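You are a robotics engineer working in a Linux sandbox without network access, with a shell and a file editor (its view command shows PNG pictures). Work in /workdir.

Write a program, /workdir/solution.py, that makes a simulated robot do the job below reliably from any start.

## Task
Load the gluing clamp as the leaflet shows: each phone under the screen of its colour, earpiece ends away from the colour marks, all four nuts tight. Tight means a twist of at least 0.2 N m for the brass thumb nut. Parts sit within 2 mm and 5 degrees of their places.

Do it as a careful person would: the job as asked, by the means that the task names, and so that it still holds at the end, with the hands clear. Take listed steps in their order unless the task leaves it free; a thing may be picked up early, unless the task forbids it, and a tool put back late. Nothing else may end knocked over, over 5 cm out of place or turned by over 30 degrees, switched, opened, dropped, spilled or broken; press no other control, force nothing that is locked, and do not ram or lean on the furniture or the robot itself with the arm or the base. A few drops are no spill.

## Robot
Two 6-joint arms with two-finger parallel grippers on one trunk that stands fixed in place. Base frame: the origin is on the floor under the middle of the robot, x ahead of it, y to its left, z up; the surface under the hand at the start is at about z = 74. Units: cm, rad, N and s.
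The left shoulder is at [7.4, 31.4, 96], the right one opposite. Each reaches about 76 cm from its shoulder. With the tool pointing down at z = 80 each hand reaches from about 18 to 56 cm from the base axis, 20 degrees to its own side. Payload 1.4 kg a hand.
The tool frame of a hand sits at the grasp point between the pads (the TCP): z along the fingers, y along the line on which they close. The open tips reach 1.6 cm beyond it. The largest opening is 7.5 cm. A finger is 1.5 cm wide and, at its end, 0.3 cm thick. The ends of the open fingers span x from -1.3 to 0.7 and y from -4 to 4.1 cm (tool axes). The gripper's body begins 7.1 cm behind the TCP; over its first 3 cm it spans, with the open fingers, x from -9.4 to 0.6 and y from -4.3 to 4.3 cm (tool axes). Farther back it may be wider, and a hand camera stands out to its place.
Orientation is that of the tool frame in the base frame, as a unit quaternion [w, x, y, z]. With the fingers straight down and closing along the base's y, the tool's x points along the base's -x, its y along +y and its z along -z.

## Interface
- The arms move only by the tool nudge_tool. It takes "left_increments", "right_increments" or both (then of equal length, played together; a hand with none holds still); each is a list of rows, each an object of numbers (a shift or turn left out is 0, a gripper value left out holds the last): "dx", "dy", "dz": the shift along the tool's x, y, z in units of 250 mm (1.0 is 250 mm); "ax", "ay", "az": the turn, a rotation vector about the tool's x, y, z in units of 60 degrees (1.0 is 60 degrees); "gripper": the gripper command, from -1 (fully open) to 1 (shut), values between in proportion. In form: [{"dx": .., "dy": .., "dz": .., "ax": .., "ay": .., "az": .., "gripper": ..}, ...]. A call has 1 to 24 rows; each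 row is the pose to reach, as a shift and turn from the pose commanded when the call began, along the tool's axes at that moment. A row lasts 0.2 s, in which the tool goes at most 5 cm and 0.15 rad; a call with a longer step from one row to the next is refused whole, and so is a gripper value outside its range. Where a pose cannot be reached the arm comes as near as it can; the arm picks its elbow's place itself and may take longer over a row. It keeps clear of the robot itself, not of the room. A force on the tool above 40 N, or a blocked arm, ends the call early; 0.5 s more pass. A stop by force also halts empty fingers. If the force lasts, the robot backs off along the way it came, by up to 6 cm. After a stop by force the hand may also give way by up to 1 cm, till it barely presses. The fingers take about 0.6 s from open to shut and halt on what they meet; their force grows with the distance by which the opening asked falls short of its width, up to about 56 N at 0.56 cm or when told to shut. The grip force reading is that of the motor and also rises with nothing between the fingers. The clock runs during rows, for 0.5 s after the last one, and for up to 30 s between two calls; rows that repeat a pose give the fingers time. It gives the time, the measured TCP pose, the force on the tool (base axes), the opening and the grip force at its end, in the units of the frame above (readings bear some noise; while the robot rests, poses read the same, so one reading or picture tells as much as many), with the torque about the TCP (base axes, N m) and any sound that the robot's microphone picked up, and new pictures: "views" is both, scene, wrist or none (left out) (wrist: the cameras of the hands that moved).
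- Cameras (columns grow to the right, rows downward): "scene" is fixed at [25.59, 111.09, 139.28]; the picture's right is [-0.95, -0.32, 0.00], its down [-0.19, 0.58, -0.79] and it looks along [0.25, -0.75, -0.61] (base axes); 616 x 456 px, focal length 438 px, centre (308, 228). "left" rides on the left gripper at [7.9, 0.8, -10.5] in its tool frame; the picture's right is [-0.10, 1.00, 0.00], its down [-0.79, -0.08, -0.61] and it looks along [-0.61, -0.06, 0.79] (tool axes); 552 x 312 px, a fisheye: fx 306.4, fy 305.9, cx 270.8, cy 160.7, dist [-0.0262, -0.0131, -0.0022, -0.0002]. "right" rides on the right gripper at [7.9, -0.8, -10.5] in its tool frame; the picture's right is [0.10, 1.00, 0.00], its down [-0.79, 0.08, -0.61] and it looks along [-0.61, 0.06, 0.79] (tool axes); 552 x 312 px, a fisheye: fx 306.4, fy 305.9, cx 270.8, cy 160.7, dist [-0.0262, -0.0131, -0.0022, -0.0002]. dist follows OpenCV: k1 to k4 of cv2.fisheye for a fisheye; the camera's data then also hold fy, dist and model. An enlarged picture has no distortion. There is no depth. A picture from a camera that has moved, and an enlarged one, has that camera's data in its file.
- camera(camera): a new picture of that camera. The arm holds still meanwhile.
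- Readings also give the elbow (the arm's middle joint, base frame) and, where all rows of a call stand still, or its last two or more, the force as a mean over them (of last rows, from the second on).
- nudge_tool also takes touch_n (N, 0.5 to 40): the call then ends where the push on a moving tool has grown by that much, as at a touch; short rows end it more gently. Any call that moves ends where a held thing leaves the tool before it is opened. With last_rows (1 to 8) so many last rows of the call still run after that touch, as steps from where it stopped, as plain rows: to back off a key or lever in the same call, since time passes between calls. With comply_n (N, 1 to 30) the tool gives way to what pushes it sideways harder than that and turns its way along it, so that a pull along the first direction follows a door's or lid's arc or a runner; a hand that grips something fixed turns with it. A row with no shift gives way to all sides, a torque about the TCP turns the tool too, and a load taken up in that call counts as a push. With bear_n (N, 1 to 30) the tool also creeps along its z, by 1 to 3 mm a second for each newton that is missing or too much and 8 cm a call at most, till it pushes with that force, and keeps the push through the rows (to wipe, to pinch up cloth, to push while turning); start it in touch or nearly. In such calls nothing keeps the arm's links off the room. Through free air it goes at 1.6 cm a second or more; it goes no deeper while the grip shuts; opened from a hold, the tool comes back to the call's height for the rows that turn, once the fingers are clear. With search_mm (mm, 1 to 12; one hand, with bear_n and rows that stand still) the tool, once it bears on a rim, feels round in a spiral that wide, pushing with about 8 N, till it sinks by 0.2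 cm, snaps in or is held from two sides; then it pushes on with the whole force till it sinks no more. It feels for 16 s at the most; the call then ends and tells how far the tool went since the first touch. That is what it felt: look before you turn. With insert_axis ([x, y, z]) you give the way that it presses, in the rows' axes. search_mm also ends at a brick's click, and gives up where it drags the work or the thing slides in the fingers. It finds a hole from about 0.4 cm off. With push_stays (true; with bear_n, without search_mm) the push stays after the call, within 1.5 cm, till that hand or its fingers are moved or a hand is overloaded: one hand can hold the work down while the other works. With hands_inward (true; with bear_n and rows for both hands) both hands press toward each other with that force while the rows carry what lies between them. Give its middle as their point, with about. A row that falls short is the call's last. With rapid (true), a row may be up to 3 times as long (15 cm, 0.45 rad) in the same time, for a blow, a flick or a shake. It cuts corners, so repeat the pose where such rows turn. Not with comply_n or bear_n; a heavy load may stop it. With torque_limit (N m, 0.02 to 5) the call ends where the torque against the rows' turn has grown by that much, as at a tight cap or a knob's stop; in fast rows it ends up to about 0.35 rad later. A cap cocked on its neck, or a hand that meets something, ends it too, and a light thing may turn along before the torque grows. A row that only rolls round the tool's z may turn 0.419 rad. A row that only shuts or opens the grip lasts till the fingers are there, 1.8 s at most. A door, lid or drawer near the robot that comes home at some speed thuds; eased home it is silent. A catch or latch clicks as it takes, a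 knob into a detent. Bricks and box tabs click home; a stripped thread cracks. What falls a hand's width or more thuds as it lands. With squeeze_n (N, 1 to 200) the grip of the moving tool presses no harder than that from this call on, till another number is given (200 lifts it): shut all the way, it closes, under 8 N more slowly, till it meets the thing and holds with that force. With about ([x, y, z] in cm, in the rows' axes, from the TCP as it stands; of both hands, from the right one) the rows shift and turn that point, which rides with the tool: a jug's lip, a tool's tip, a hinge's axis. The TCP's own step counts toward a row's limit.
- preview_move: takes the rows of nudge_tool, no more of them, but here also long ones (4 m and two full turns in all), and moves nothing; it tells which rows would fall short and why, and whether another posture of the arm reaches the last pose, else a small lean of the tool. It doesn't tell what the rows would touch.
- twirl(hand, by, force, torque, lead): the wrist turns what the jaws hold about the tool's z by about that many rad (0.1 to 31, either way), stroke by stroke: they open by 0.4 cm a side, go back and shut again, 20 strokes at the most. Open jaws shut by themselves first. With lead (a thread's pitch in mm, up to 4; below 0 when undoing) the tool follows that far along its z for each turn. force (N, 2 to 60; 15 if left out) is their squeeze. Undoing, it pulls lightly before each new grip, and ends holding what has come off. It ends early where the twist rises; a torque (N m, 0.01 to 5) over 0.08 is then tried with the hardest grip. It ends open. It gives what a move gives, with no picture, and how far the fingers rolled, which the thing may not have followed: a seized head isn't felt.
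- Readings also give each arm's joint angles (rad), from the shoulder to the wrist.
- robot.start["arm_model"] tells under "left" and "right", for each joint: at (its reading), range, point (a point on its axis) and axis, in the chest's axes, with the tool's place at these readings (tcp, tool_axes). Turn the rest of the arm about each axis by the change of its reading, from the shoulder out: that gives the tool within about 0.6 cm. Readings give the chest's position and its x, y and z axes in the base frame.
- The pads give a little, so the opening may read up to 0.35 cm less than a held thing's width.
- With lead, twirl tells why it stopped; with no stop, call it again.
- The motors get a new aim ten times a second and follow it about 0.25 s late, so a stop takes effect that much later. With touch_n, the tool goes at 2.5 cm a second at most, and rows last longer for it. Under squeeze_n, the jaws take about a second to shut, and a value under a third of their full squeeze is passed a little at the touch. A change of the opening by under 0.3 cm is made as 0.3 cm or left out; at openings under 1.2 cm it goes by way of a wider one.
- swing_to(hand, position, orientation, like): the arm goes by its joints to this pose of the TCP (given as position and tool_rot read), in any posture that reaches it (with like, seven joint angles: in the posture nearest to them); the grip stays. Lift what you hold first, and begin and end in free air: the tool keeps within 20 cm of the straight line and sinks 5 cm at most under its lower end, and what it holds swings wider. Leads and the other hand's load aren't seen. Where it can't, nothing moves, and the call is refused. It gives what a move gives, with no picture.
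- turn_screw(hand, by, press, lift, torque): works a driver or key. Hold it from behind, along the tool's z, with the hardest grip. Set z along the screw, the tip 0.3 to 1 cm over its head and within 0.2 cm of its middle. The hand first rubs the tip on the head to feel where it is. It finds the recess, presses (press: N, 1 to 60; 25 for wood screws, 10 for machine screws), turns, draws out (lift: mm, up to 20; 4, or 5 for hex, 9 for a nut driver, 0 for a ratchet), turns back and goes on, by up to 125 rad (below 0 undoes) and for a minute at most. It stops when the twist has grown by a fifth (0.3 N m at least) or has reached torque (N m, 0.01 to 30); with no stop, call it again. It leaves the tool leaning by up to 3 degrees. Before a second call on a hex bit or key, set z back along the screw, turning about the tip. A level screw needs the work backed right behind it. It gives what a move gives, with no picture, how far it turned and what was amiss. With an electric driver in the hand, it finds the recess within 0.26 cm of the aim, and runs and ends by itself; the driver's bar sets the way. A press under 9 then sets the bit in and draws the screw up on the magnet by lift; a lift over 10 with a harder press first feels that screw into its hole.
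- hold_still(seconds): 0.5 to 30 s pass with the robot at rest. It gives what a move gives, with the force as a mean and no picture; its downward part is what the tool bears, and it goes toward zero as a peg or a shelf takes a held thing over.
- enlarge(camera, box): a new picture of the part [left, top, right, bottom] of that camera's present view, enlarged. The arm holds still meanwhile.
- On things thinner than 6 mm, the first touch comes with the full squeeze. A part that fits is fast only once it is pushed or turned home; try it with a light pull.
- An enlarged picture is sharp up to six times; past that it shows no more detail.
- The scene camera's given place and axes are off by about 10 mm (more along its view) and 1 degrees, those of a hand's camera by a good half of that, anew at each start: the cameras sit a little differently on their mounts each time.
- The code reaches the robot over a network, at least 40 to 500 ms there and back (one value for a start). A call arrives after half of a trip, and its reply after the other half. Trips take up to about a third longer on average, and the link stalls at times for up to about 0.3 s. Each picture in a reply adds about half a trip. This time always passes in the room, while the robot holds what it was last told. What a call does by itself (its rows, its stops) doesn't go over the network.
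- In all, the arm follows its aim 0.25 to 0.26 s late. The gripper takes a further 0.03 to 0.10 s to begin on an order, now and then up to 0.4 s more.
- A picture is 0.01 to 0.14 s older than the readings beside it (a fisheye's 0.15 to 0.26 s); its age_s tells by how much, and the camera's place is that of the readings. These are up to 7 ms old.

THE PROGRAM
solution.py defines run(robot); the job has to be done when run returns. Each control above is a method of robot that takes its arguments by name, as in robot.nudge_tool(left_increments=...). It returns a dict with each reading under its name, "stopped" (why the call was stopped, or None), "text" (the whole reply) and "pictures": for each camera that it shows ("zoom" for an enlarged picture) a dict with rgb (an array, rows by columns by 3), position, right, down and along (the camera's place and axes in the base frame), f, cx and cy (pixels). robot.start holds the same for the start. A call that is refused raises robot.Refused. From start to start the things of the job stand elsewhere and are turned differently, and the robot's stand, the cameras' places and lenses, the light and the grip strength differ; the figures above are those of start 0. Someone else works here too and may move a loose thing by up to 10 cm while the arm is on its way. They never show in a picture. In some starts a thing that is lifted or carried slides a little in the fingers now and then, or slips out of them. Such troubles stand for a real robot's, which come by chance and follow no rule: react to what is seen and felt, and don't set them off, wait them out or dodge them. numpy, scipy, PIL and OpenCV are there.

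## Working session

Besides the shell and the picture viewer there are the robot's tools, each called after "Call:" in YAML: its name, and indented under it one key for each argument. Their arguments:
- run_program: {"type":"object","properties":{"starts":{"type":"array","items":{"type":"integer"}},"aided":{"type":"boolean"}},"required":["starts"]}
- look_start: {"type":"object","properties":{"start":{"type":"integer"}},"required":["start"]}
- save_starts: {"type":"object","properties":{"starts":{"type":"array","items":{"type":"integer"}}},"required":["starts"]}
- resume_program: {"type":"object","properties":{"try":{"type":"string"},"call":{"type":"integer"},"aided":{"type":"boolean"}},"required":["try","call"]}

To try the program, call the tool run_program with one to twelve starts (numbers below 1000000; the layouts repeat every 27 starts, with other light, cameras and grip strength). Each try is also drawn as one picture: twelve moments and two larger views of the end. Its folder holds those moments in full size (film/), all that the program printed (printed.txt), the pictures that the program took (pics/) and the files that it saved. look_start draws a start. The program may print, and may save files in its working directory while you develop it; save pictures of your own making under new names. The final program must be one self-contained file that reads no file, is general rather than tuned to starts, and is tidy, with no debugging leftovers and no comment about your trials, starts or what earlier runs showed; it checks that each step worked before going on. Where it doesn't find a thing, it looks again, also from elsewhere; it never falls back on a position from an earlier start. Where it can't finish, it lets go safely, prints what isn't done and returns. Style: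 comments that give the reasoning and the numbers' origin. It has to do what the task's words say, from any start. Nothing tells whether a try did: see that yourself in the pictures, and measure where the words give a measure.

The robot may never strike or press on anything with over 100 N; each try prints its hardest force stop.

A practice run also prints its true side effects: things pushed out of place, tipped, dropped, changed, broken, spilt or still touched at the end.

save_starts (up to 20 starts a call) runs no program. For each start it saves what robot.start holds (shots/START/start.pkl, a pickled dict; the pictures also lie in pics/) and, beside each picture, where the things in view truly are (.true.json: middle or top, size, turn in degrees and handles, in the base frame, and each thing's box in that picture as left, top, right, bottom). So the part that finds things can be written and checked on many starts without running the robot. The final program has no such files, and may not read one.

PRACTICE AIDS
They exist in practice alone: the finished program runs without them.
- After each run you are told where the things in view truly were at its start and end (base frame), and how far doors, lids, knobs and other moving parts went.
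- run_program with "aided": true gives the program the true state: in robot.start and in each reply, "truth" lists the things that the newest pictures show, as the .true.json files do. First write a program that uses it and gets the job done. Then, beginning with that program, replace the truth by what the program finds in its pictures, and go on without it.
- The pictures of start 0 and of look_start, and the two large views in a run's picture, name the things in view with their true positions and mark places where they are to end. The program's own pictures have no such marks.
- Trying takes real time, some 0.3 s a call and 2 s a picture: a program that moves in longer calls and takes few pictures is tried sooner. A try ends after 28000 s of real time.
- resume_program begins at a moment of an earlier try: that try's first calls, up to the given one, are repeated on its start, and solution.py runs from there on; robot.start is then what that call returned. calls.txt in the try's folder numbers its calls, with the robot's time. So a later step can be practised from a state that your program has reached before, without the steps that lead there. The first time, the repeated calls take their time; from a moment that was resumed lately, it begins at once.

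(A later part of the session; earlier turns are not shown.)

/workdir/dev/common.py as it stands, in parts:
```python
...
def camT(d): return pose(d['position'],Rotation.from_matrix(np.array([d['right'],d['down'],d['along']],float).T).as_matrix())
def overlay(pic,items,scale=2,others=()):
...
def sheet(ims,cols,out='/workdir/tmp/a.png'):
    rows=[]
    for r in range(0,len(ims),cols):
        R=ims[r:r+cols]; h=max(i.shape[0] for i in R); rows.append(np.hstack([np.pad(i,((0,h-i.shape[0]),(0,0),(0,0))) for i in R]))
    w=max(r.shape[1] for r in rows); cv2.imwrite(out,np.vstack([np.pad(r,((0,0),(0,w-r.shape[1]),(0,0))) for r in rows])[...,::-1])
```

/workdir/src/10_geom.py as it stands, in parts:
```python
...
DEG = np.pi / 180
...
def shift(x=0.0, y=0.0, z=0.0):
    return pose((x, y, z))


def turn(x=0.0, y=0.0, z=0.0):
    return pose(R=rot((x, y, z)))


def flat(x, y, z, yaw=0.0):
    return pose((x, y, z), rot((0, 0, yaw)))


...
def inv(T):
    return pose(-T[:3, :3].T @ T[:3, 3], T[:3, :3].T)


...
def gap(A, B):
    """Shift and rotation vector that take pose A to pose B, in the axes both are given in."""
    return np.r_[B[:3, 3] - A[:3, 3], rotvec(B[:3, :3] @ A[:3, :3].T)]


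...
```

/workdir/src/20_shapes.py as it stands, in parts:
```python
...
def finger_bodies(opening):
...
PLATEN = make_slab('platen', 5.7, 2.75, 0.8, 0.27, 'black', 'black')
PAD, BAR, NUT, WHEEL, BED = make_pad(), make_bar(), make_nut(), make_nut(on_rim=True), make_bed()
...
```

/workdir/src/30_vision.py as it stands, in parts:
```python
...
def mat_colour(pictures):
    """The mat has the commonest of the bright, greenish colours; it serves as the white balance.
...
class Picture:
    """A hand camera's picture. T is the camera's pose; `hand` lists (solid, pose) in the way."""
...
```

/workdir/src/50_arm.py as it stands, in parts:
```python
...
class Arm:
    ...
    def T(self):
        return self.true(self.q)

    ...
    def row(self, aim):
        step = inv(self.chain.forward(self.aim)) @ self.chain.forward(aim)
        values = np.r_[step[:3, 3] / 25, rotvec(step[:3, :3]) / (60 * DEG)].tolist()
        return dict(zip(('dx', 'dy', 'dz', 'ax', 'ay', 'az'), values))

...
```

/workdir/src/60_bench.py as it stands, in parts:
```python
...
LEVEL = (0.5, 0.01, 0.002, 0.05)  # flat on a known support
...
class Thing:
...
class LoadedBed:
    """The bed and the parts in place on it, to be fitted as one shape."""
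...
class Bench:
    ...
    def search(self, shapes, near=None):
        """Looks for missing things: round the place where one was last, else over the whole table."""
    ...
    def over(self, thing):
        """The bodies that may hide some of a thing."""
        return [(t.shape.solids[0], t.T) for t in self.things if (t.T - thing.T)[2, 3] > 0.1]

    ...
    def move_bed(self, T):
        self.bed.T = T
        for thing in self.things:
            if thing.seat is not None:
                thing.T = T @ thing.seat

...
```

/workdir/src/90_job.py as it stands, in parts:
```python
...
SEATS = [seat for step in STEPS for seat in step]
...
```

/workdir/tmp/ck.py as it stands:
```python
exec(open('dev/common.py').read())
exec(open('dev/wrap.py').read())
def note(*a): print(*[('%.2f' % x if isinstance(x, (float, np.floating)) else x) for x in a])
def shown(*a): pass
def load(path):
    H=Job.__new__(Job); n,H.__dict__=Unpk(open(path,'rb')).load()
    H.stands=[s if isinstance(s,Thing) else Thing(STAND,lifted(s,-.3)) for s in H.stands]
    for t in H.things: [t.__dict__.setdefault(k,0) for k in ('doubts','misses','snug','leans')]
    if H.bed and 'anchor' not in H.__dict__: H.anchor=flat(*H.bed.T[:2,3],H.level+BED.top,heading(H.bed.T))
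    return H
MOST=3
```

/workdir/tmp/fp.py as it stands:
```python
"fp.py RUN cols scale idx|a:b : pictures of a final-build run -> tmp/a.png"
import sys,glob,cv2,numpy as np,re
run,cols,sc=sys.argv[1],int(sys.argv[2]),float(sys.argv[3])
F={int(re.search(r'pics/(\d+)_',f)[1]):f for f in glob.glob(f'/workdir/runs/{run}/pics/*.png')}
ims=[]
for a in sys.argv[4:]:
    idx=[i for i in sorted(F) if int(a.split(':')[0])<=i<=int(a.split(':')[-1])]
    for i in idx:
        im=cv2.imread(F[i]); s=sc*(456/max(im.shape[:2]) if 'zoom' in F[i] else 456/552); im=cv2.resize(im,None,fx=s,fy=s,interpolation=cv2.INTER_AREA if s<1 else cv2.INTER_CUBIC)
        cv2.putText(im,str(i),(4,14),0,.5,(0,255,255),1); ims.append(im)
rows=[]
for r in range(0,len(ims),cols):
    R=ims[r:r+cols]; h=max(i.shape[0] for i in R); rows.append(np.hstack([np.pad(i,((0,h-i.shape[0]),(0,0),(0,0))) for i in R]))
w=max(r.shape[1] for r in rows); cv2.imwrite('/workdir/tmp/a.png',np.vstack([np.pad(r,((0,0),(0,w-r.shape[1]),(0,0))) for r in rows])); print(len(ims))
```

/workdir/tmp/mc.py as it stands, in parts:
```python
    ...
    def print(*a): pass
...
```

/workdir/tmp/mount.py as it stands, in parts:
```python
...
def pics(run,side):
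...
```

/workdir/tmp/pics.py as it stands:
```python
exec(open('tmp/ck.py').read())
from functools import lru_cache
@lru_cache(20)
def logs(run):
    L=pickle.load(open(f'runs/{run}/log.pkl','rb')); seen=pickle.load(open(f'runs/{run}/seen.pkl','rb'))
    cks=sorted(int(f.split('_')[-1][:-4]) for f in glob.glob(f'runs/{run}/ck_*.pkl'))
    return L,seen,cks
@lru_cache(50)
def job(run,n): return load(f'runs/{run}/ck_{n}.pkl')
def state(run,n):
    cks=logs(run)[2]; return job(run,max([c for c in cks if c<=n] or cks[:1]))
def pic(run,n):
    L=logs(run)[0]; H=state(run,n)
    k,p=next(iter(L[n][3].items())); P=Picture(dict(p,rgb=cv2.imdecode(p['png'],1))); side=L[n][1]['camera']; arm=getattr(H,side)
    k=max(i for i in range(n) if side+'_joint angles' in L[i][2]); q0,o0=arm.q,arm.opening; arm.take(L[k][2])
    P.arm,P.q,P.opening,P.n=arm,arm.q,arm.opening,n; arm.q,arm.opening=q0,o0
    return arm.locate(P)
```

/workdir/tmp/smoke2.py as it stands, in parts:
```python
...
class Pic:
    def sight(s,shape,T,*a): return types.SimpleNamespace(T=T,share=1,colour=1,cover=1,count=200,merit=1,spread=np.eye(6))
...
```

View /workdir/tmp/a.png

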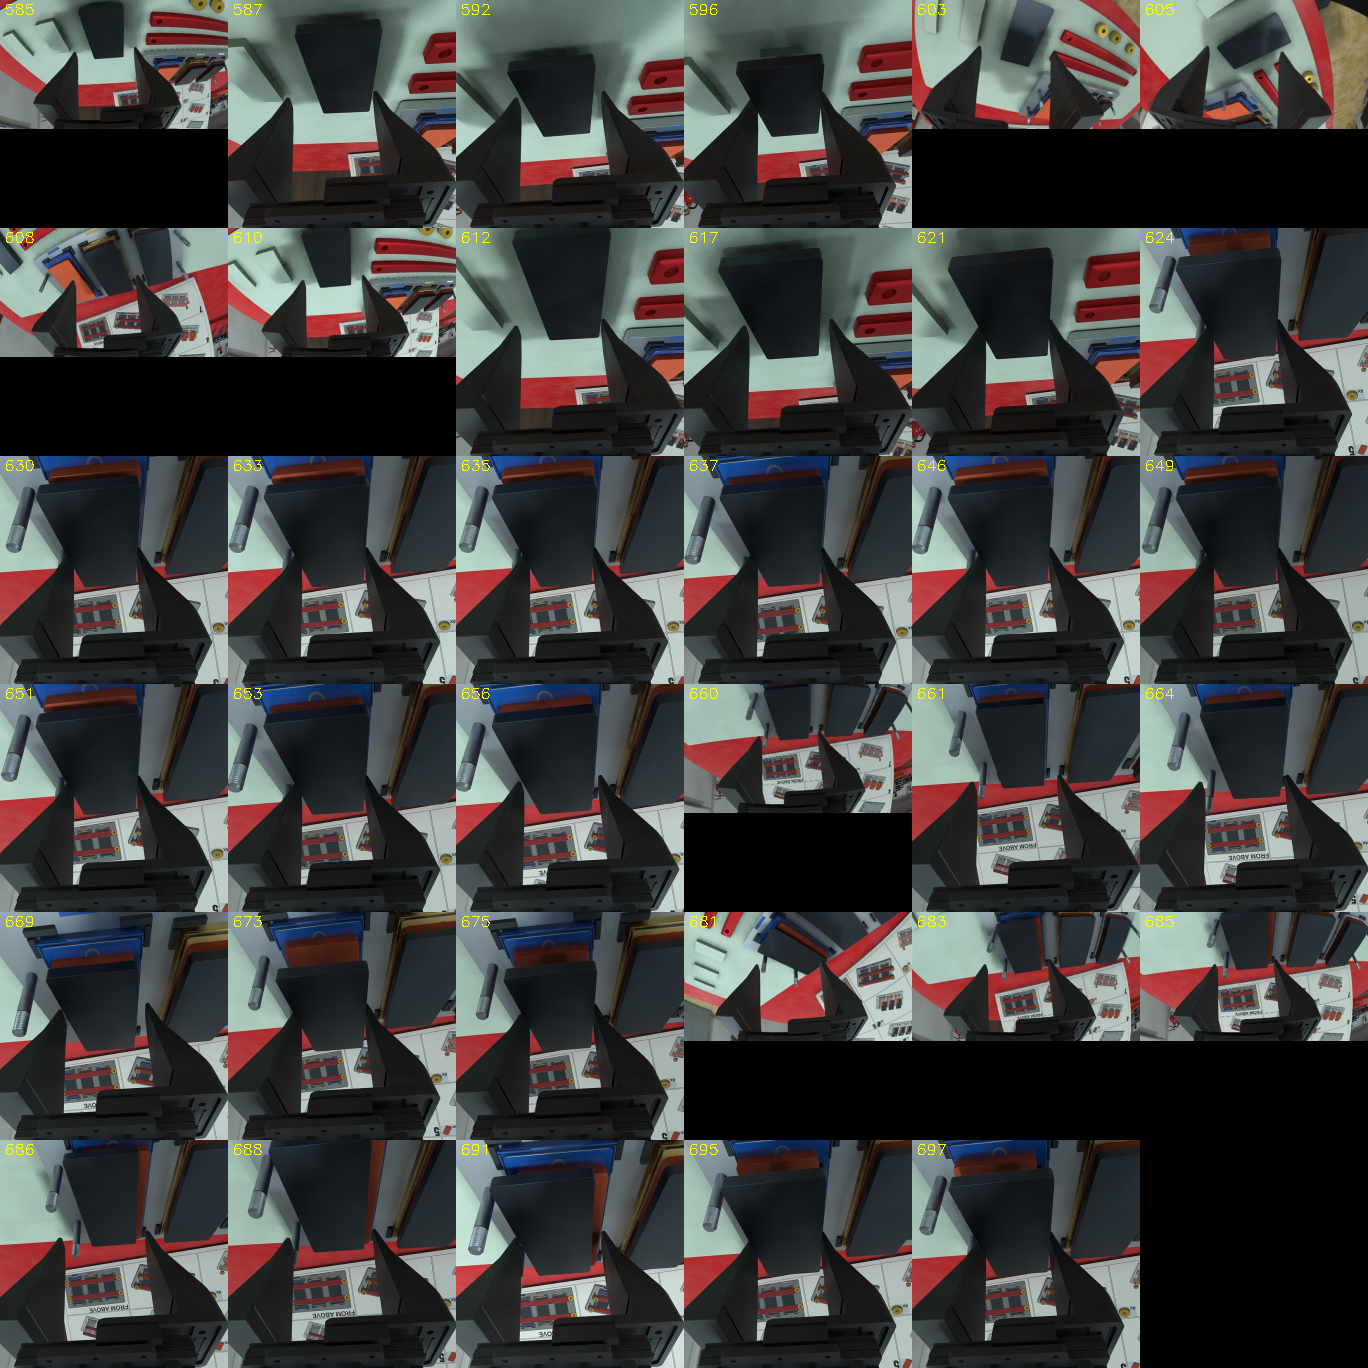

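```bash
cd /workdir && cat tmp/v47.py; grep -E "STROKE|CKPT|DRAW" runs/031_start45/notes.txt | awk -F'[][]' '$2+0>1000' | cut -c1-140 | head -70
```

```text
exec(open('tmp/pics.py').read())
import re,io,contextlib
for run in sys.argv[1:]:
  try:
    L=logs(run)[0]
    txt=open(f'runs/{run}/notes.txt').read()
    st=[(int(m[1]),float(m[2]),float(m[3]),float(m[4])) for m in re.finditer(r'\[(\d+) \d+\] STROKE \[ *(\S+) +(\S+) +\S+\] \S+ (\S+)',txt)]
    if not st: print(run,'none'); continue
    tilts={(u>0,v>0):t for _,u,v,t in st}; rows=[]
    for n,u,v,_ in st:
        if u>0 or v>0: continue
        pp=[i for i in range(n+1,min(n+14,len(L))) if L[i][3]]
        if len(pp)<2: continue
        n=pp[1]
        P=pic(run,n); H=state(run,n)
        with contextlib.redirect_stdout(io.StringIO()):
            H.move_bed(H.anchor); ok=H.spot_bed(P)
        sh=LoadedBed(H.things); sh.outlined=sh.outlined[:1]
        b=P.sight(sh,H.bed.T,0.3,(0.5,0.3,0.015,0.03)); H.move_bed(b.T)
        t=min([t for t in H.things if t.shape is PLATEN],key=lambda t:t.seat[1,3])
        seat=shift(0,-8.4,2.52)
        s=P.sight(PLATEN,H.bed.T@like(PLATEN,seat,t.seat),0.3,LEVEL,H.over(t))
        g=gap(seat,like(PLATEN,inv(H.bed.T)@s.T,seat))
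        rows.append('%5.2f %5.2f'%(g[0],g[1]) if s.share>0.62 else '   -    -  ')
    print(run,H.anchor[:2,3].round(0),'nb %d fw %d fb %d'%(tilts[0,0],tilts[1,1],tilts[1,0]),'laid %5.2f %5.2f'%tuple(t.seat[:2,3]-seat[:2,3]),'||',' |'.join(rows[:2]+rows[-2:]),flush=True)
  except Exception as e: print(run,'ERR',repr(e)[:80])
[1011 2085] DRAW [-3.60 13.30] 34.75 0.03 6:0.03 13:0.03 19:0.01 32:0.05 44:0.04 57:0.01 69:0.01 82:0.05 95:0.05 107:0.02 120:0.03 132:0.03 
[1013 2088] STROKE [ -3.60 -13.30   5.70] -11.89 8.00 [ 71.62 -71.62]
[1033 2123] DRAW [ -3.60 -13.30] 34.75 0.05 6:-0.01 13:0.01 19:0.02 32:-0.01 44:0.02 57:0.05 69:0.03 82:0.02 95:0.01 107:0.03 120:-0.02 132:
[1035 2126] STROKE [-3.60 13.30  5.70] -11.88 8.00 [ 71.62 -71.62]
[1055 2162] DRAW [-3.60 13.30] 37.12 0.00 6:0.04 13:0.02 19:0.01 32:-0.01 44:0.01 57:0.04 69:0.02 82:0.01 95:0.03 107:0.04 120:0.06 132:0.03
[1057 2166] STROKE [ -3.60 -13.30   5.70] -11.89 8.00 [ 71.62 -71.62]
[1077 2201] DRAW [ -3.60 -13.30] 37.12 0.03 6:0.06 13:0.05 19:0.00 32:0.05 44:0.07 57:0.06 69:0.05 82:0.06 95:0.07 107:0.04 120:0.04 132:0.0
[1079 2204] STROKE [-3.60 13.30  5.70] -11.88 8.00 [ 71.62 -71.62]
[1095 2235] DRAW [-3.60 13.30] 38.55 0.05 6:0.03 13:0.01 19:0.05 32:0.05 44:0.10 57:0.09 69:0.26 76:0.29 82:0.36 [0.09 0.04 0.02] 2.31
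[1097 2238] STROKE [ -3.60 -13.30   5.70] -11.89 8.00 [ 71.62 -71.62]
[1113 2266] DRAW [ -3.60 -13.30] 38.12 0.06 6:0.07 13:0.10 19:0.13 25:0.18 32:0.12 38:0.11 50:0.34 57:0.37 [-0.38 -0.02 -0.01] 2.31
[1115 2269] STROKE [ 3.60 13.30  5.70] -8.81 29.00 [ 50.13 -50.13]
[1205 2483] CKPT 1205 run down
[1205 2483] STROKE [  3.60 -13.30   5.70] -9.00 29.00 [ 50.13 -50.13]
[1300 2708] CKPT 1300 run down
[1300 2708] STROKE [ 3.60 13.30  5.70] -8.81 29.00 [ 50.13 -50.13]
[1320 2746] DRAW [ 3.60 13.30] 31.38 0.05 6:0.04 13:0.00 19:0.03 32:0.02 44:-0.01 57:0.00 69:0.01 82:0.05 93:0.03 [ 0.01  0.32 -0.00] 2.46
[1322 2749] STROKE [  3.60 -13.30   5.70] -9.00 29.00 [ 50.13 -50.13]
[1340 2781] DRAW [  3.60 -13.30] 31.38 0.04 6:0.04 13:0.01 19:0.04 32:0.03 44:0.06 57:0.03 69:0.08 82:0.06 93:0.03 [0.19 0.01 0.23] 2.46
[1342 2784] STROKE [ 3.60 13.30  5.70] -8.81 29.00 [ 50.13 -50.13]
[1360 2818] DRAW [ 3.60 13.30] 33.00 0.03 6:0.02 13:0.03 19:0.08 32:0.07 44:0.03 57:0.04 69:0.03 82:0.06 93:0.05 [0.12 0.28 0.10] 2.46
[1362 2821] STROKE [  3.60 -13.30   5.70] -9.00 29.00 [ 50.13 -50.13]
[1380 2853] DRAW [  3.60 -13.30] 33.00 0.05 6:-0.01 13:0.04 19:0.04 32:0.05 44:0.00 57:0.03 69:0.03 82:0.03 93:0.03 [ 0.23  0.15 -0.14] 2.43
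[1382 2856] STROKE [ 3.60 13.30  5.70] -8.81 29.00 [ 50.13 -50.13]
[1400 2890] DRAW [ 3.60 13.30] 34.62 0.04 6:0.03 13:0.06 19:0.06 32:0.06 44:0.05 57:0.03 69:0.02 82:0.06 93:0.04 [ 0.11  0.35 -0.00] 2.46
[1402 2893] STROKE [  3.60 -13.30   5.70] -9.00 29.00 [ 50.13 -50.13]
[1420 2925] DRAW [  3.60 -13.30] 34.62 0.06 6:0.00 13:0.02 19:-0.01 32:0.02 44:0.01 57:0.05 69:0.04 82:0.01 93:0.01 [0.15 0.05 0.05] 2.37
[1422 2928] STROKE [ 3.60 13.30  5.70] -8.81 29.00 [ 50.13 -50.13]
[1440 2962] DRAW [ 3.60 13.30] 36.25 0.02 6:0.05 13:0.02 19:0.04 32:0.03 44:0.04 57:0.09 69:0.05 82:0.05 93:0.08 [0.25 0.16 0.17] 2.46
[1442 2965] STROKE [  3.60 -13.30   5.70] -9.00 29.00 [ 50.13 -50.13]
[1464 3007] DRAW [  3.60 -13.30] 36.25 0.03 6:0.03 13:0.06 19:0.04 32:0.06 44:0.01 57:0.07 69:0.09 82:0.03 93:0.06 [ 0.16 -0.07  0.10] 2.31
[1466 3010] STROKE [ 3.60 13.30  5.70] -8.81 29.00 [ 50.13 -50.13]
[1484 3045] DRAW [ 3.60 13.30] 37.88 0.04 6:-0.01 13:0.01 19:0.03 32:0.04 44:0.05 57:0.08 69:0.04 82:0.06 93:0.05 [-0.18  0.45 -0.09] 2.34
[1486 3048] STROKE [  3.60 -13.30   5.70] -9.00 29.00 [ 50.13 -50.13]
[1501 3075] DRAW [  3.60 -13.30] 36.91 -0.01 6:0.06 13:0.11 19:0.15 25:0.23 32:0.19 38:0.36 [0.16 0.02 0.28] 2.28
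[1503 3078] STROKE [ 3.60 13.30  5.70] -8.81 29.00 [ 50.13 -50.13]
[1514 3099] DRAW [ 3.60 13.30] 38.21 0.04 6:0.26 13:0.30 19:0.36 [ 0.10 -0.01  0.22] 2.31
[1516 3102] STROKE [-3.60 13.30  5.70] -11.88 8.00 [ 71.62 -71.62]
[1526 3118] DRAW [-3.60 13.30] 38.99 0.00 6:0.26 13:0.03 19:0.12 25:0.70 [0.17 0.26 0.18] 2.31
[1528 3121] STROKE [ -3.60 -13.30   5.70] -11.89 8.00 [ 71.62 -71.62]
[1536 3134] DRAW [ -3.60 -13.30] 38.34 0.04 6:0.00 13:0.59 [0.18 0.11 0.24] 2.31
[1538 3137] STROKE [ 3.60 13.30  5.70] -8.81 29.00 [ 50.13 -50.13]
[1550 3158] DRAW [ 3.60 13.30] 38.65 0.04 6:-0.01 13:0.10 19:0.31 25:0.36 [ 0.11 -0.02 -0.04] 2.31
[1552 3161] STROKE [  3.60 -13.30   5.70] -9.00 29.00 [ 50.13 -50.13]
[1561 3177] DRAW [  3.60 -13.30] 37.02 0.02 6:0.55 [-0.07 -0.15  0.39] 2.40
```

```bash
cd /workdir && awk '$2>1480 && $2<1800' runs/032_start201/calls.txt | awk 'NR%25==1'; python3 tmp/fp.py 032_start201 6 0.5 840:960
```

```text
851 1481.2 s nudge_tool
876 1534.9 s camera
901 1573.4 s nudge_tool
926 1604.2 s nudge_tool
951 1651.0 s enlarge
976 1695.7 s nudge_tool
1001 1729.9 s enlarge
1026 1767.4 s nudge_tool
26
```

View /workdir/tmp/a.png

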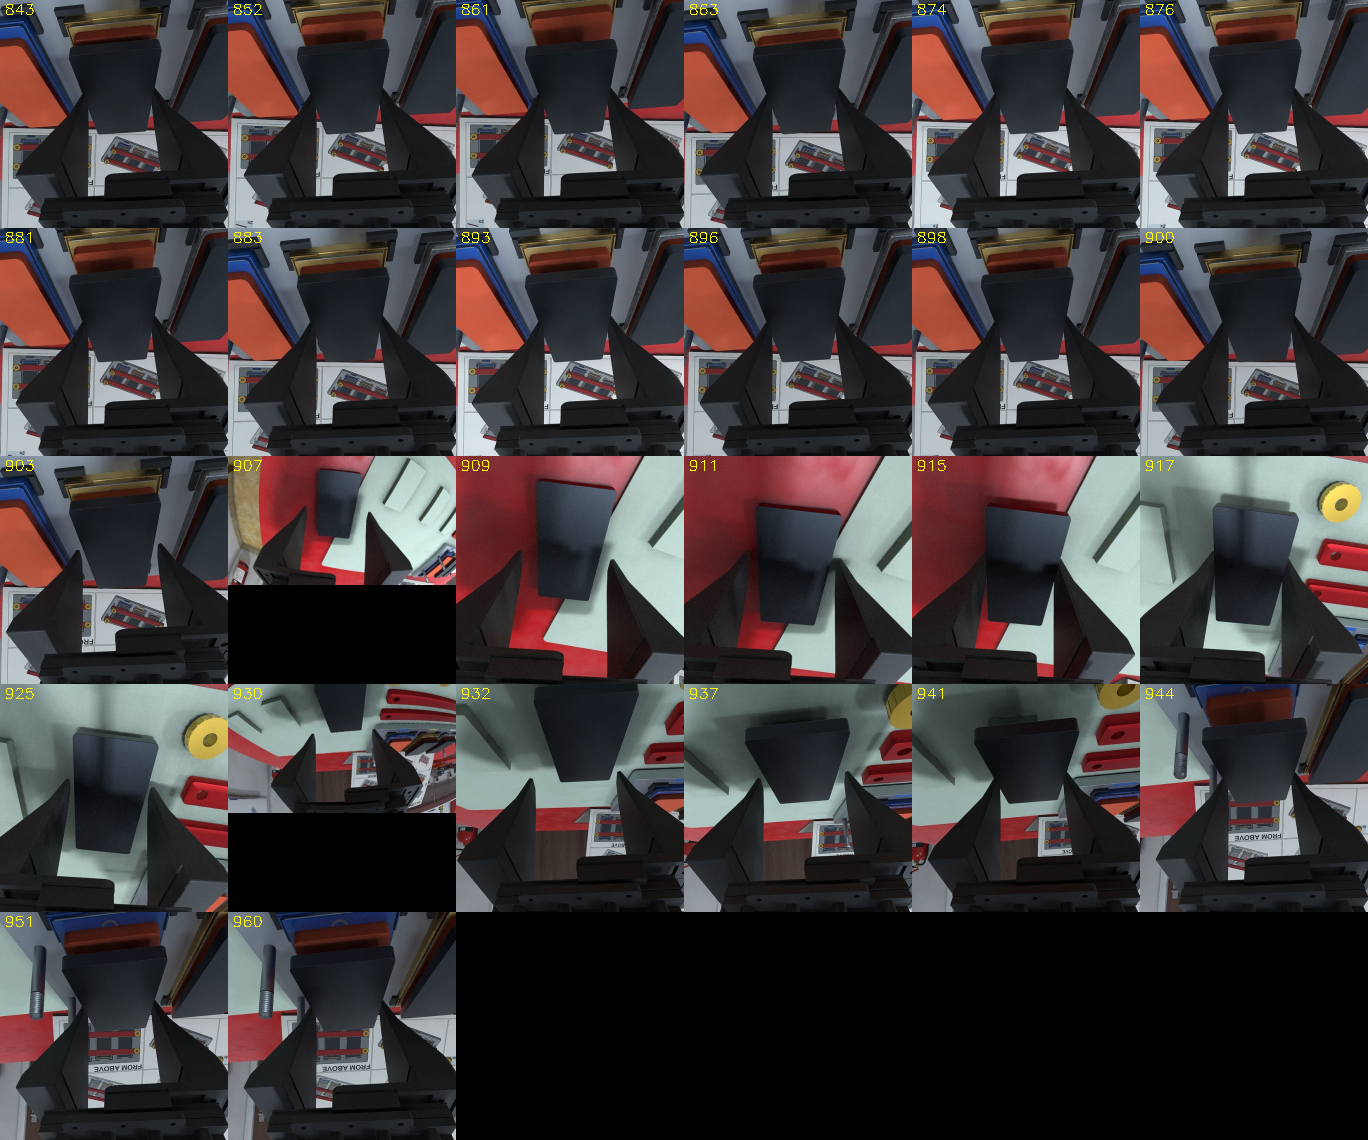

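```bash
cd /workdir && python3 tmp/fp.py 032_start201 6 0.5 985:1075
```

```text
28
```

View /workdir/tmp/a.png

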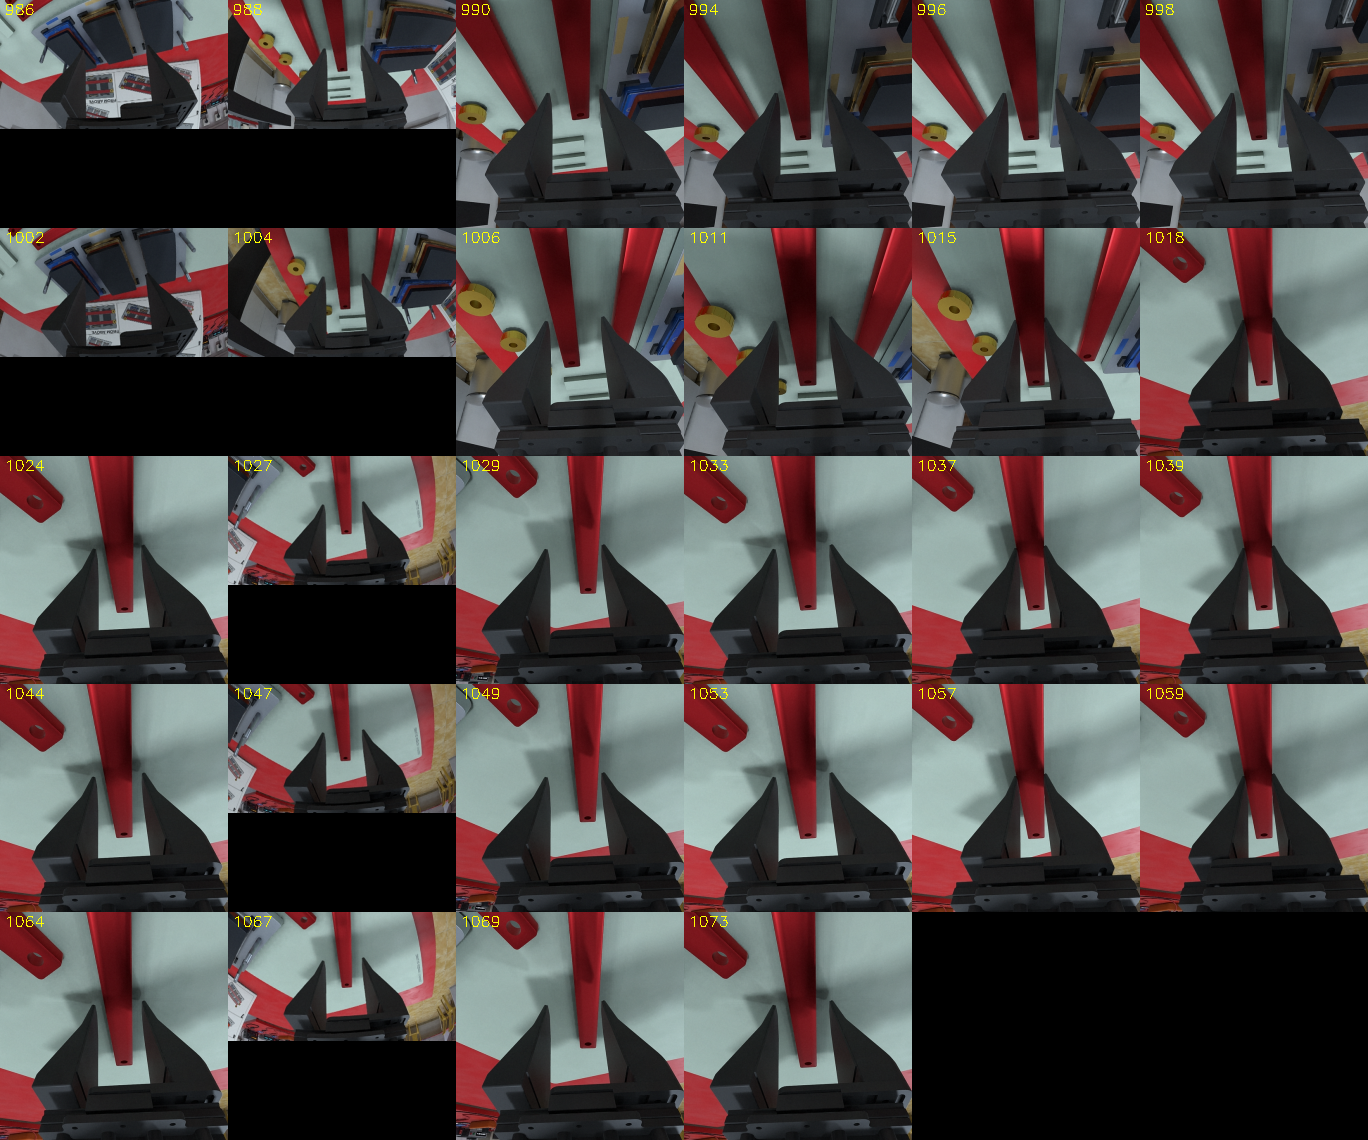

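```bash
cd /workdir && sed -n '/^BED/,/^$/p;/^PAD/p;/^PLATEN/p;/^BAR/p;/^STUD/p' src/20_shapes.py | head -30; grep -n "def over" -A8 src/60_bench.py; cat > tmp/f1.py <<'E'
"f1.py RUN bx by from to : lists the pictures with the camera's place in the bed's frame"
import sys,glob,json,re,numpy as np
run=sys.argv[1]; bx,by=map(float,sys.argv[2:4]); a,b=map(int,sys.argv[4:6])
F={int(re.search(r'pics/(\d+)_',f)[1]):f for f in glob.glob(f'/workdir/runs/{run}/pics/*.json')}
out=[]
for i in sorted(F):
    if a<=i<=b:
        d=json.load(open(F[i])); p=np.array(d['position']); al=np.array(d['along']); g=p+al*(80-p[2])/al[2]
        out.append('%d%s(%.0f,%.0f)'%(i,'z' if 'zoom' in F[i] else 'F',g[0]-bx,g[1]-by))
print(' '.join(out))
E
python3 tmp/f1.py 032_start211 55.7 20 640 1900
```

```text
STUD_U, STUD_V, STUD_TOP = 3.6, 13.3, 5.1
PLATEN = make_slab('platen', 5.7, 2.75, 0.8, 0.27, 'black', 'black')
PAD, BAR, NUT, WHEEL, BED = make_pad(), make_bar(), make_nut(), make_nut(on_rim=True), make_bed()
25:    def overlaps(self, other):
26-        return self.covers(other.T[:3, 3], 0.5) or other.covers(self.T[:3, 3], 0.5)
27-
28-
29-class LoadedBed:
30-    """The bed and the parts in place on it, to be fitted as one shape."""
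31-
32-    half, patches = BED.half, BED.patches
33-
--
331:    def over(self, thing):
332-        """The bodies that may hide some of a thing."""
333-        return [(t.shape.solids[0], t.T) for t in self.things if (t.T - thing.T)[2, 3] > 0.1]
334-
335-    def spot(self, picture, thing, radius, trust=LYING):
336-        """Looks for a thing within the radius of its last place; takes and returns the nearest good match."""
337-        shape, others, found = thing.shape, self.over(thing), []
338-        rivals = [t for t in self.things if t is not thing and t.shape.kind == shape.kind]
339-        yaws = heading(thing.T) + np.arange(-3, 4) * 0.6 / norm(shape.half) if radius < 5 and shape.period else None
640z(-8,-8) 642z(-11,-8) 648z(-8,-8) 654z(-8,-9) 656z(-8,-9) 658z(-12,-8) 669z(-8,-8) 672z(-9,-8) 674z(-13,-8) 677z(-13,-8) 680F(4,-9) 681z(4,-9) 683z(2,-8) 687z(-2,-8) 691z(3,-8) 693z(2,-8) 698z(0,-8) 701z(0,-8) 703z(-1,-8) 705z(-2,-8) 715z(0,-8) 717z(-2,-8) 720z(-2,-8) 723F(4,-1) 727F(1,-30) 729z(-2,-30) 735z(-5,-30) 739z(-1,-30) 742z(-15,-21) 748z(-19,-21) 754F(-14,-21) 756z(-15,-21) 761z(-18,-21) 765z(-15,-20) 768z(1,8) 777z(0,8) 787z(1,8) 789z(1,8) 791z(-1,8) 794z(-1,8) 797F(-2,-22) 799z(-6,-21) 804z(-11,-21) 808z(-5,-21) 811z(-1,0) 820z(-2,0) 824z(-2,-0) 827z(-2,-0) 829z(-5,-0) 832z(-5,-0) 836F(-2,-43) 838z(-3,-42) 842z(-6,-42) 846z(-4,-42) 848z(-15,-21) 853z(-17,-21) 859F(-13,-21) 861z(-15,-22) 868z(-19,-21) 872z(-16,-20) 875z(2,-8) 880z(0,-9) 886z(0,-8) 888z(0,-8) 890z(-1,-8) 892z(-1,-8) 895z(-1,-8) 898F(5,-1) 900F(-11,-2) 902z(-10,-1) 909z(-11,2) 913z(-11,-1) 916z(-3,-10) 917z(-3,-10) 923z(-3,-7) 925z(-3,-7) 930z(-3,-7) 933z(-3,-6) 937z(-3,-5) 940z(-3,-4) 942z(-3,-4) 945z(-3,-4) 948F(2,-1) 950z(10,14) 952z(1,13) 970F(1,-1) 972F(-16,0) 974z(-15,1) 977z(-16,5) 981z(-16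,2) 983z(3,-7) 984z(3,-7) 992z(4,-7) 996z(4,-7) 999z(3,-4) 1003z(3,-2) 1007z(3,-1) 1010z(3,-1) 1013F(3,-1) 1015F(-21,1) 1018F(-22,1) 1020z(-21,3) 1022z(-20,6) 1026z(-21,3) 1029z(6,14) 1037z(6,14) 1039z(6,14) 1042z(3,14) 1045z(4,14) 1049F(-22,12) 1051z(-25,12) 1053z(-31,10) 1057z(-24,12) 1060z(14,-16) 1066z(13,-16) 1071z(13,-16) 1073z(13,-16) 1075z(8,-14) 1078z(8,-14) 1081F(-21,-16) 1083z(-22,-17) 1085z(-24,-19) 1089z(-22,-17) 1092z(-1,12) 1099z(-2,13) 1102z(-3,13) 1105z(-2,13) 1107z(-4,13) 1110z(-4,13) 1113F(-28,10) 1115F(-22,8) 1117z(-23,11) 1119z(-23,15) 1123z(-23,10) 1126z(3,-16) 1130z(2,-16) 1136z(2,-16) 1139z(2,-16) 1141z(-0,-15) 1144z(-0,-15) 1147F(2,-1) 1149z(-6,16) 1151z(-6,15) 1153z(-6,14) 1161z(-6,14) 1168z(-6,14) 1175z(-6,14) 1182z(-6,14) 1189z(-6,14) 1196z(-6,14) 1204z(-6,14) 1211z(-6,14) 1218z(-6,14) 1226z(4,-8) 1228z(0,-11) 1233z(-0,-11) 1238z(-0,-12) 1243z(-0,-12) 1248z(-0,-12) 1254z(-1,-12) 1259z(-1,-12) 1264z(-0,-12) 1269z(-1,-12) 1274z(-1,-12) 1279z(-1,-12) 1284z(-1,-12) 1289z(-1,-12) 1297z(3,19) 1299z(3,17) 1301z(2,16) 1306z(2,16) 1311z(2,16) 1316z(2,16) 1321z(2,16) 1326z(2,16) 1331z(2,16) 1336z(2,16) 1341z(2,16) 1347z(2,16) 1352z(2,16) 1357z(2,15) 1364z(18,-9) 1366z(8,-12) 1371z(8,-12) 1376z(8,-12) 1381z(8,-12) 1386z(8,-12) 1391z(8,-12) 1396z(7,-12) 1402z(8,-12) 1407z(7,-12) 1412z(8,-12) 1417z(7,-12) 1422z(7,-12) 1427z(7,-12) 1432z(7,-12) 1437z(7,-12) 1442z(7,-12) 1447z(7,-12) 1452z(7,-12) 1457z(7,-12) 1462z(7,-12) 1468z(7,-12) 1473z(7,-12) 1478z(6,-12) 1485z(-5,16) 1488z(-6,14) 1507z(4,-9) 1510z(-0,-12) 1512z(-1,-12) 1530z(3,19) 1533z(2,16) 1553z(22,-9) 1556z(7,-12) 1569z(-5,16) 1572z(-5,14) 1591z(4,-9) 1594z(-0,-12) 1596z(-0,-12) 1614z(4,21) 1617z(2,16) 1619z(2,16) 1621z(2,15) 1641z(22,-9) 1644z(8,-12) 1657z(-5,16) 1660z(-5,14) 1662z(-5,14) 1664z(-6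,14) 1683z(3,-9) 1686z(-1,-12) 1705z(2,19) 1708z(2,16) 1728z(21,-9) 1731z(6,-12) 1744z(-5,16) 1747z(-5,14) 1759z(3,-9) 1762z(-0,-12) 1764z(-0,-12) 1774z(4,21) 1777z(2,16) 1796z(18,-9) 1799z(9,-12) 1801z(8,-12) 1803z(7,-12) 1816z(2,19) 1819z(1,15) 1838z(19,-9) 1841z(7,-12) 1843z(7,-12) 1855z(-5,16) 1858z(-6,14) 1860z(-6,14) 1867z(4,-8) 1870z(-0,-12) 1872z(-1,-12) 1879z(3,21) 1882z(2,15) 1891z(18,-9) 1894z(7,-12)
```

```bash
cd /workdir && cat > tmp/f2.py <<'E'
"f2.py RUN bx by yaw nbars idx... : platens against the bed's own edges in a final-build run"
exec(open('tmp/pics.py').read())
import re,io,contextlib
run=sys.argv[1]; bx,by,yaw=map(float,sys.argv[2:5]); nb=int(sys.argv[5])
F={int(re.search(r'pics/(\d+)_',f)[1]):f for f in glob.glob(f'/workdir/runs/{run}/pics/*.json')}
H=state('031_start45',1400); G=H.left.given_mount
def get(i):
    d=json.load(open(F[i])); d['rgb']=cv2.imread(F[i][:-5]+'.png')[...,::-1].copy(); return d
mat=mat_colour([Picture(get(i)) for i in sorted(F) if 'left' in F[i] and 0<i<50])
H.things=[]
for shape,seat in SEATS[:12+nb]:
    t=Thing(shape,None); t.seat=seat; H.things.append(t)
ims=[]
for i in map(int,sys.argv[6:]):
    d=get(i); T=camT(d); zoom='zoom' in F[i]
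    if zoom:   # a zoom looks along its own axis: take the hand's pose from the camera's place and the offset of the axes
        pass
    P=Picture(d,T,mat,[(b,T@inv(G)) for b in finger_bodies(4.6 if zoom else 7.5)])
    H.anchor=flat(bx,by,74+BED.top,yaw*DEG); H.move_bed(H.anchor)
    sh=LoadedBed(H.things); best=None
    for pitch in (0,-.04,.04):
      for du,dv in ((0,0),(1,0),(-1,0),(0,1),(0,-1),(1,1),(-1,-1),(1,-1),(-1,1),(0,2),(0,-2)):
        s=P.sight(sh,P.T@turn(x=pitch)@inv(P.T)@H.anchor@shift(du,dv),1.0,(1.5,1.0,.05,.06))
        if best is None or s.share>best.share: best=s
      if best.share>0.72: break
    H.move_bed(best.T); sh.outlined=sh.outlined[:1]
    b=P.sight(sh,best.T,0.2,(0.5,0.3,0.015,0.03)); H.move_bed(b.T); row=[]; items=[(sh,b.T)]
    for t in H.things:
        if t.shape is PLATEN:
            s=P.sight(PLATEN,t.T,0.3,LEVEL,H.over(t)); g=gap(t.seat,inv(H.bed.T)@s.T)
            row.append('%5.2f %5.2f %4.1f (%.2f %3d)'%(g[0],g[1],g[5]/DEG,s.share,s.count) if s.count>25 else ' '*27); items.append((PLATEN,s.T))
    print(i,'all %.2f bed %.2f %3d sd %.2f |'%(best.share,b.share,b.count,np.sqrt(b.spread[0,0])),' | '.join(row),flush=True)
    ims.append(overlay(P,items,1 if zoom else 1.2))
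sheet(ims,3)
E
grep -n "^COLOURS" src/*.py; timeout 250 python3 tmp/f2.py 032_start211 56.7 20 0 0 794 832 895 898; timeout 100 python3 tmp/f2.py 032_start211 56.7 20 0 1 948; timeout 100 python3 tmp/f2.py 032_start211 54.7 20.3 7 1 970;  timeout 250 python3 tmp/f2.py 032_start211 54.7 20.3 7 2 1013 1147 1149 1226 1485 1507 1855 1867
```

```text
src/20_shapes.py:63:COLOURS = ('white', 'gold', 'blue')
794 all 0.54 bed 0.73 154 sd 0.01 | -0.09 -0.01  0.2 (0.84 124) | -0.10  0.24 -0.1 (0.43  41) |                            
832 all 0.57 bed 0.74 171 sd 0.01 | -0.09 -0.02 -0.1 (0.61  72) | -0.03  0.09  0.6 (0.73  97) |                            
895 all 0.65 bed 0.81 166 sd 0.01 |                             | -0.06  0.04 -0.3 (0.72  79) | -0.02  0.05  0.4 (0.74 109)
898 all 0.79 bed 0.89 412 sd 0.01 | -0.05 -0.06 -0.1 (0.52  51) | -0.18  0.01 -0.3 (0.78  97) | -0.14 -0.05  0.2 (0.70  73)
948 all 0.80 bed 0.83 435 sd 0.01 | -0.02 -0.03 -0.4 (0.58  42) | -0.20  0.05 -0.9 (0.73  75) | -0.17 -0.06  0.4 (0.65  52)
970 all 0.81 bed 0.83 369 sd 0.01 | -0.05  0.02 -0.3 (0.71  63) | -0.08  0.05 -0.2 (0.70  74) | -0.08 -0.06  0.2 (0.75  63)
1013 all 0.74 bed 0.65 215 sd 0.02 |                             | -0.26 -0.01 -0.3 (0.79  50) | -0.14 -0.04  0.3 (0.83  49)
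1147 all 0.71 bed 0.61 233 sd 0.02 |                             | -0.31  0.03 -0.3 (0.77  49) | -0.20 -0.05  0.2 (0.77  43)
1149 all 0.55 bed 0.51  85 sd 0.03 | -0.10  0.01 -0.0 (0.70  79) |                             |                            
1226 all 0.71 bed 0.74 211 sd 0.02 |                             | -0.25  0.07 -0.5 (0.74  55) | -0.02  0.05  0.2 (0.42  37)
1485 all 0.54 bed 0.53  80 sd 0.03 | -0.09 -0.02 -0.3 (0.79  81) |                             |                            
1507 all 0.72 bed 0.70 185 sd 0.02 |                             | -0.26  0.06 -0.8 (0.70  44) | -0.02  0.06  0.4 (0.51  46)
1855 all 0.46 bed 0.52  82 sd 0.03 | -0.12 -0.00 -0.0 (0.49  44) |                             |                            
1867 all 0.64 bed 0.68 187 sd 0.02 |                             | -0.18  0.02 -0.4 (0.73  51) |  0.06  0.06  0.4 (0.51  44)
```

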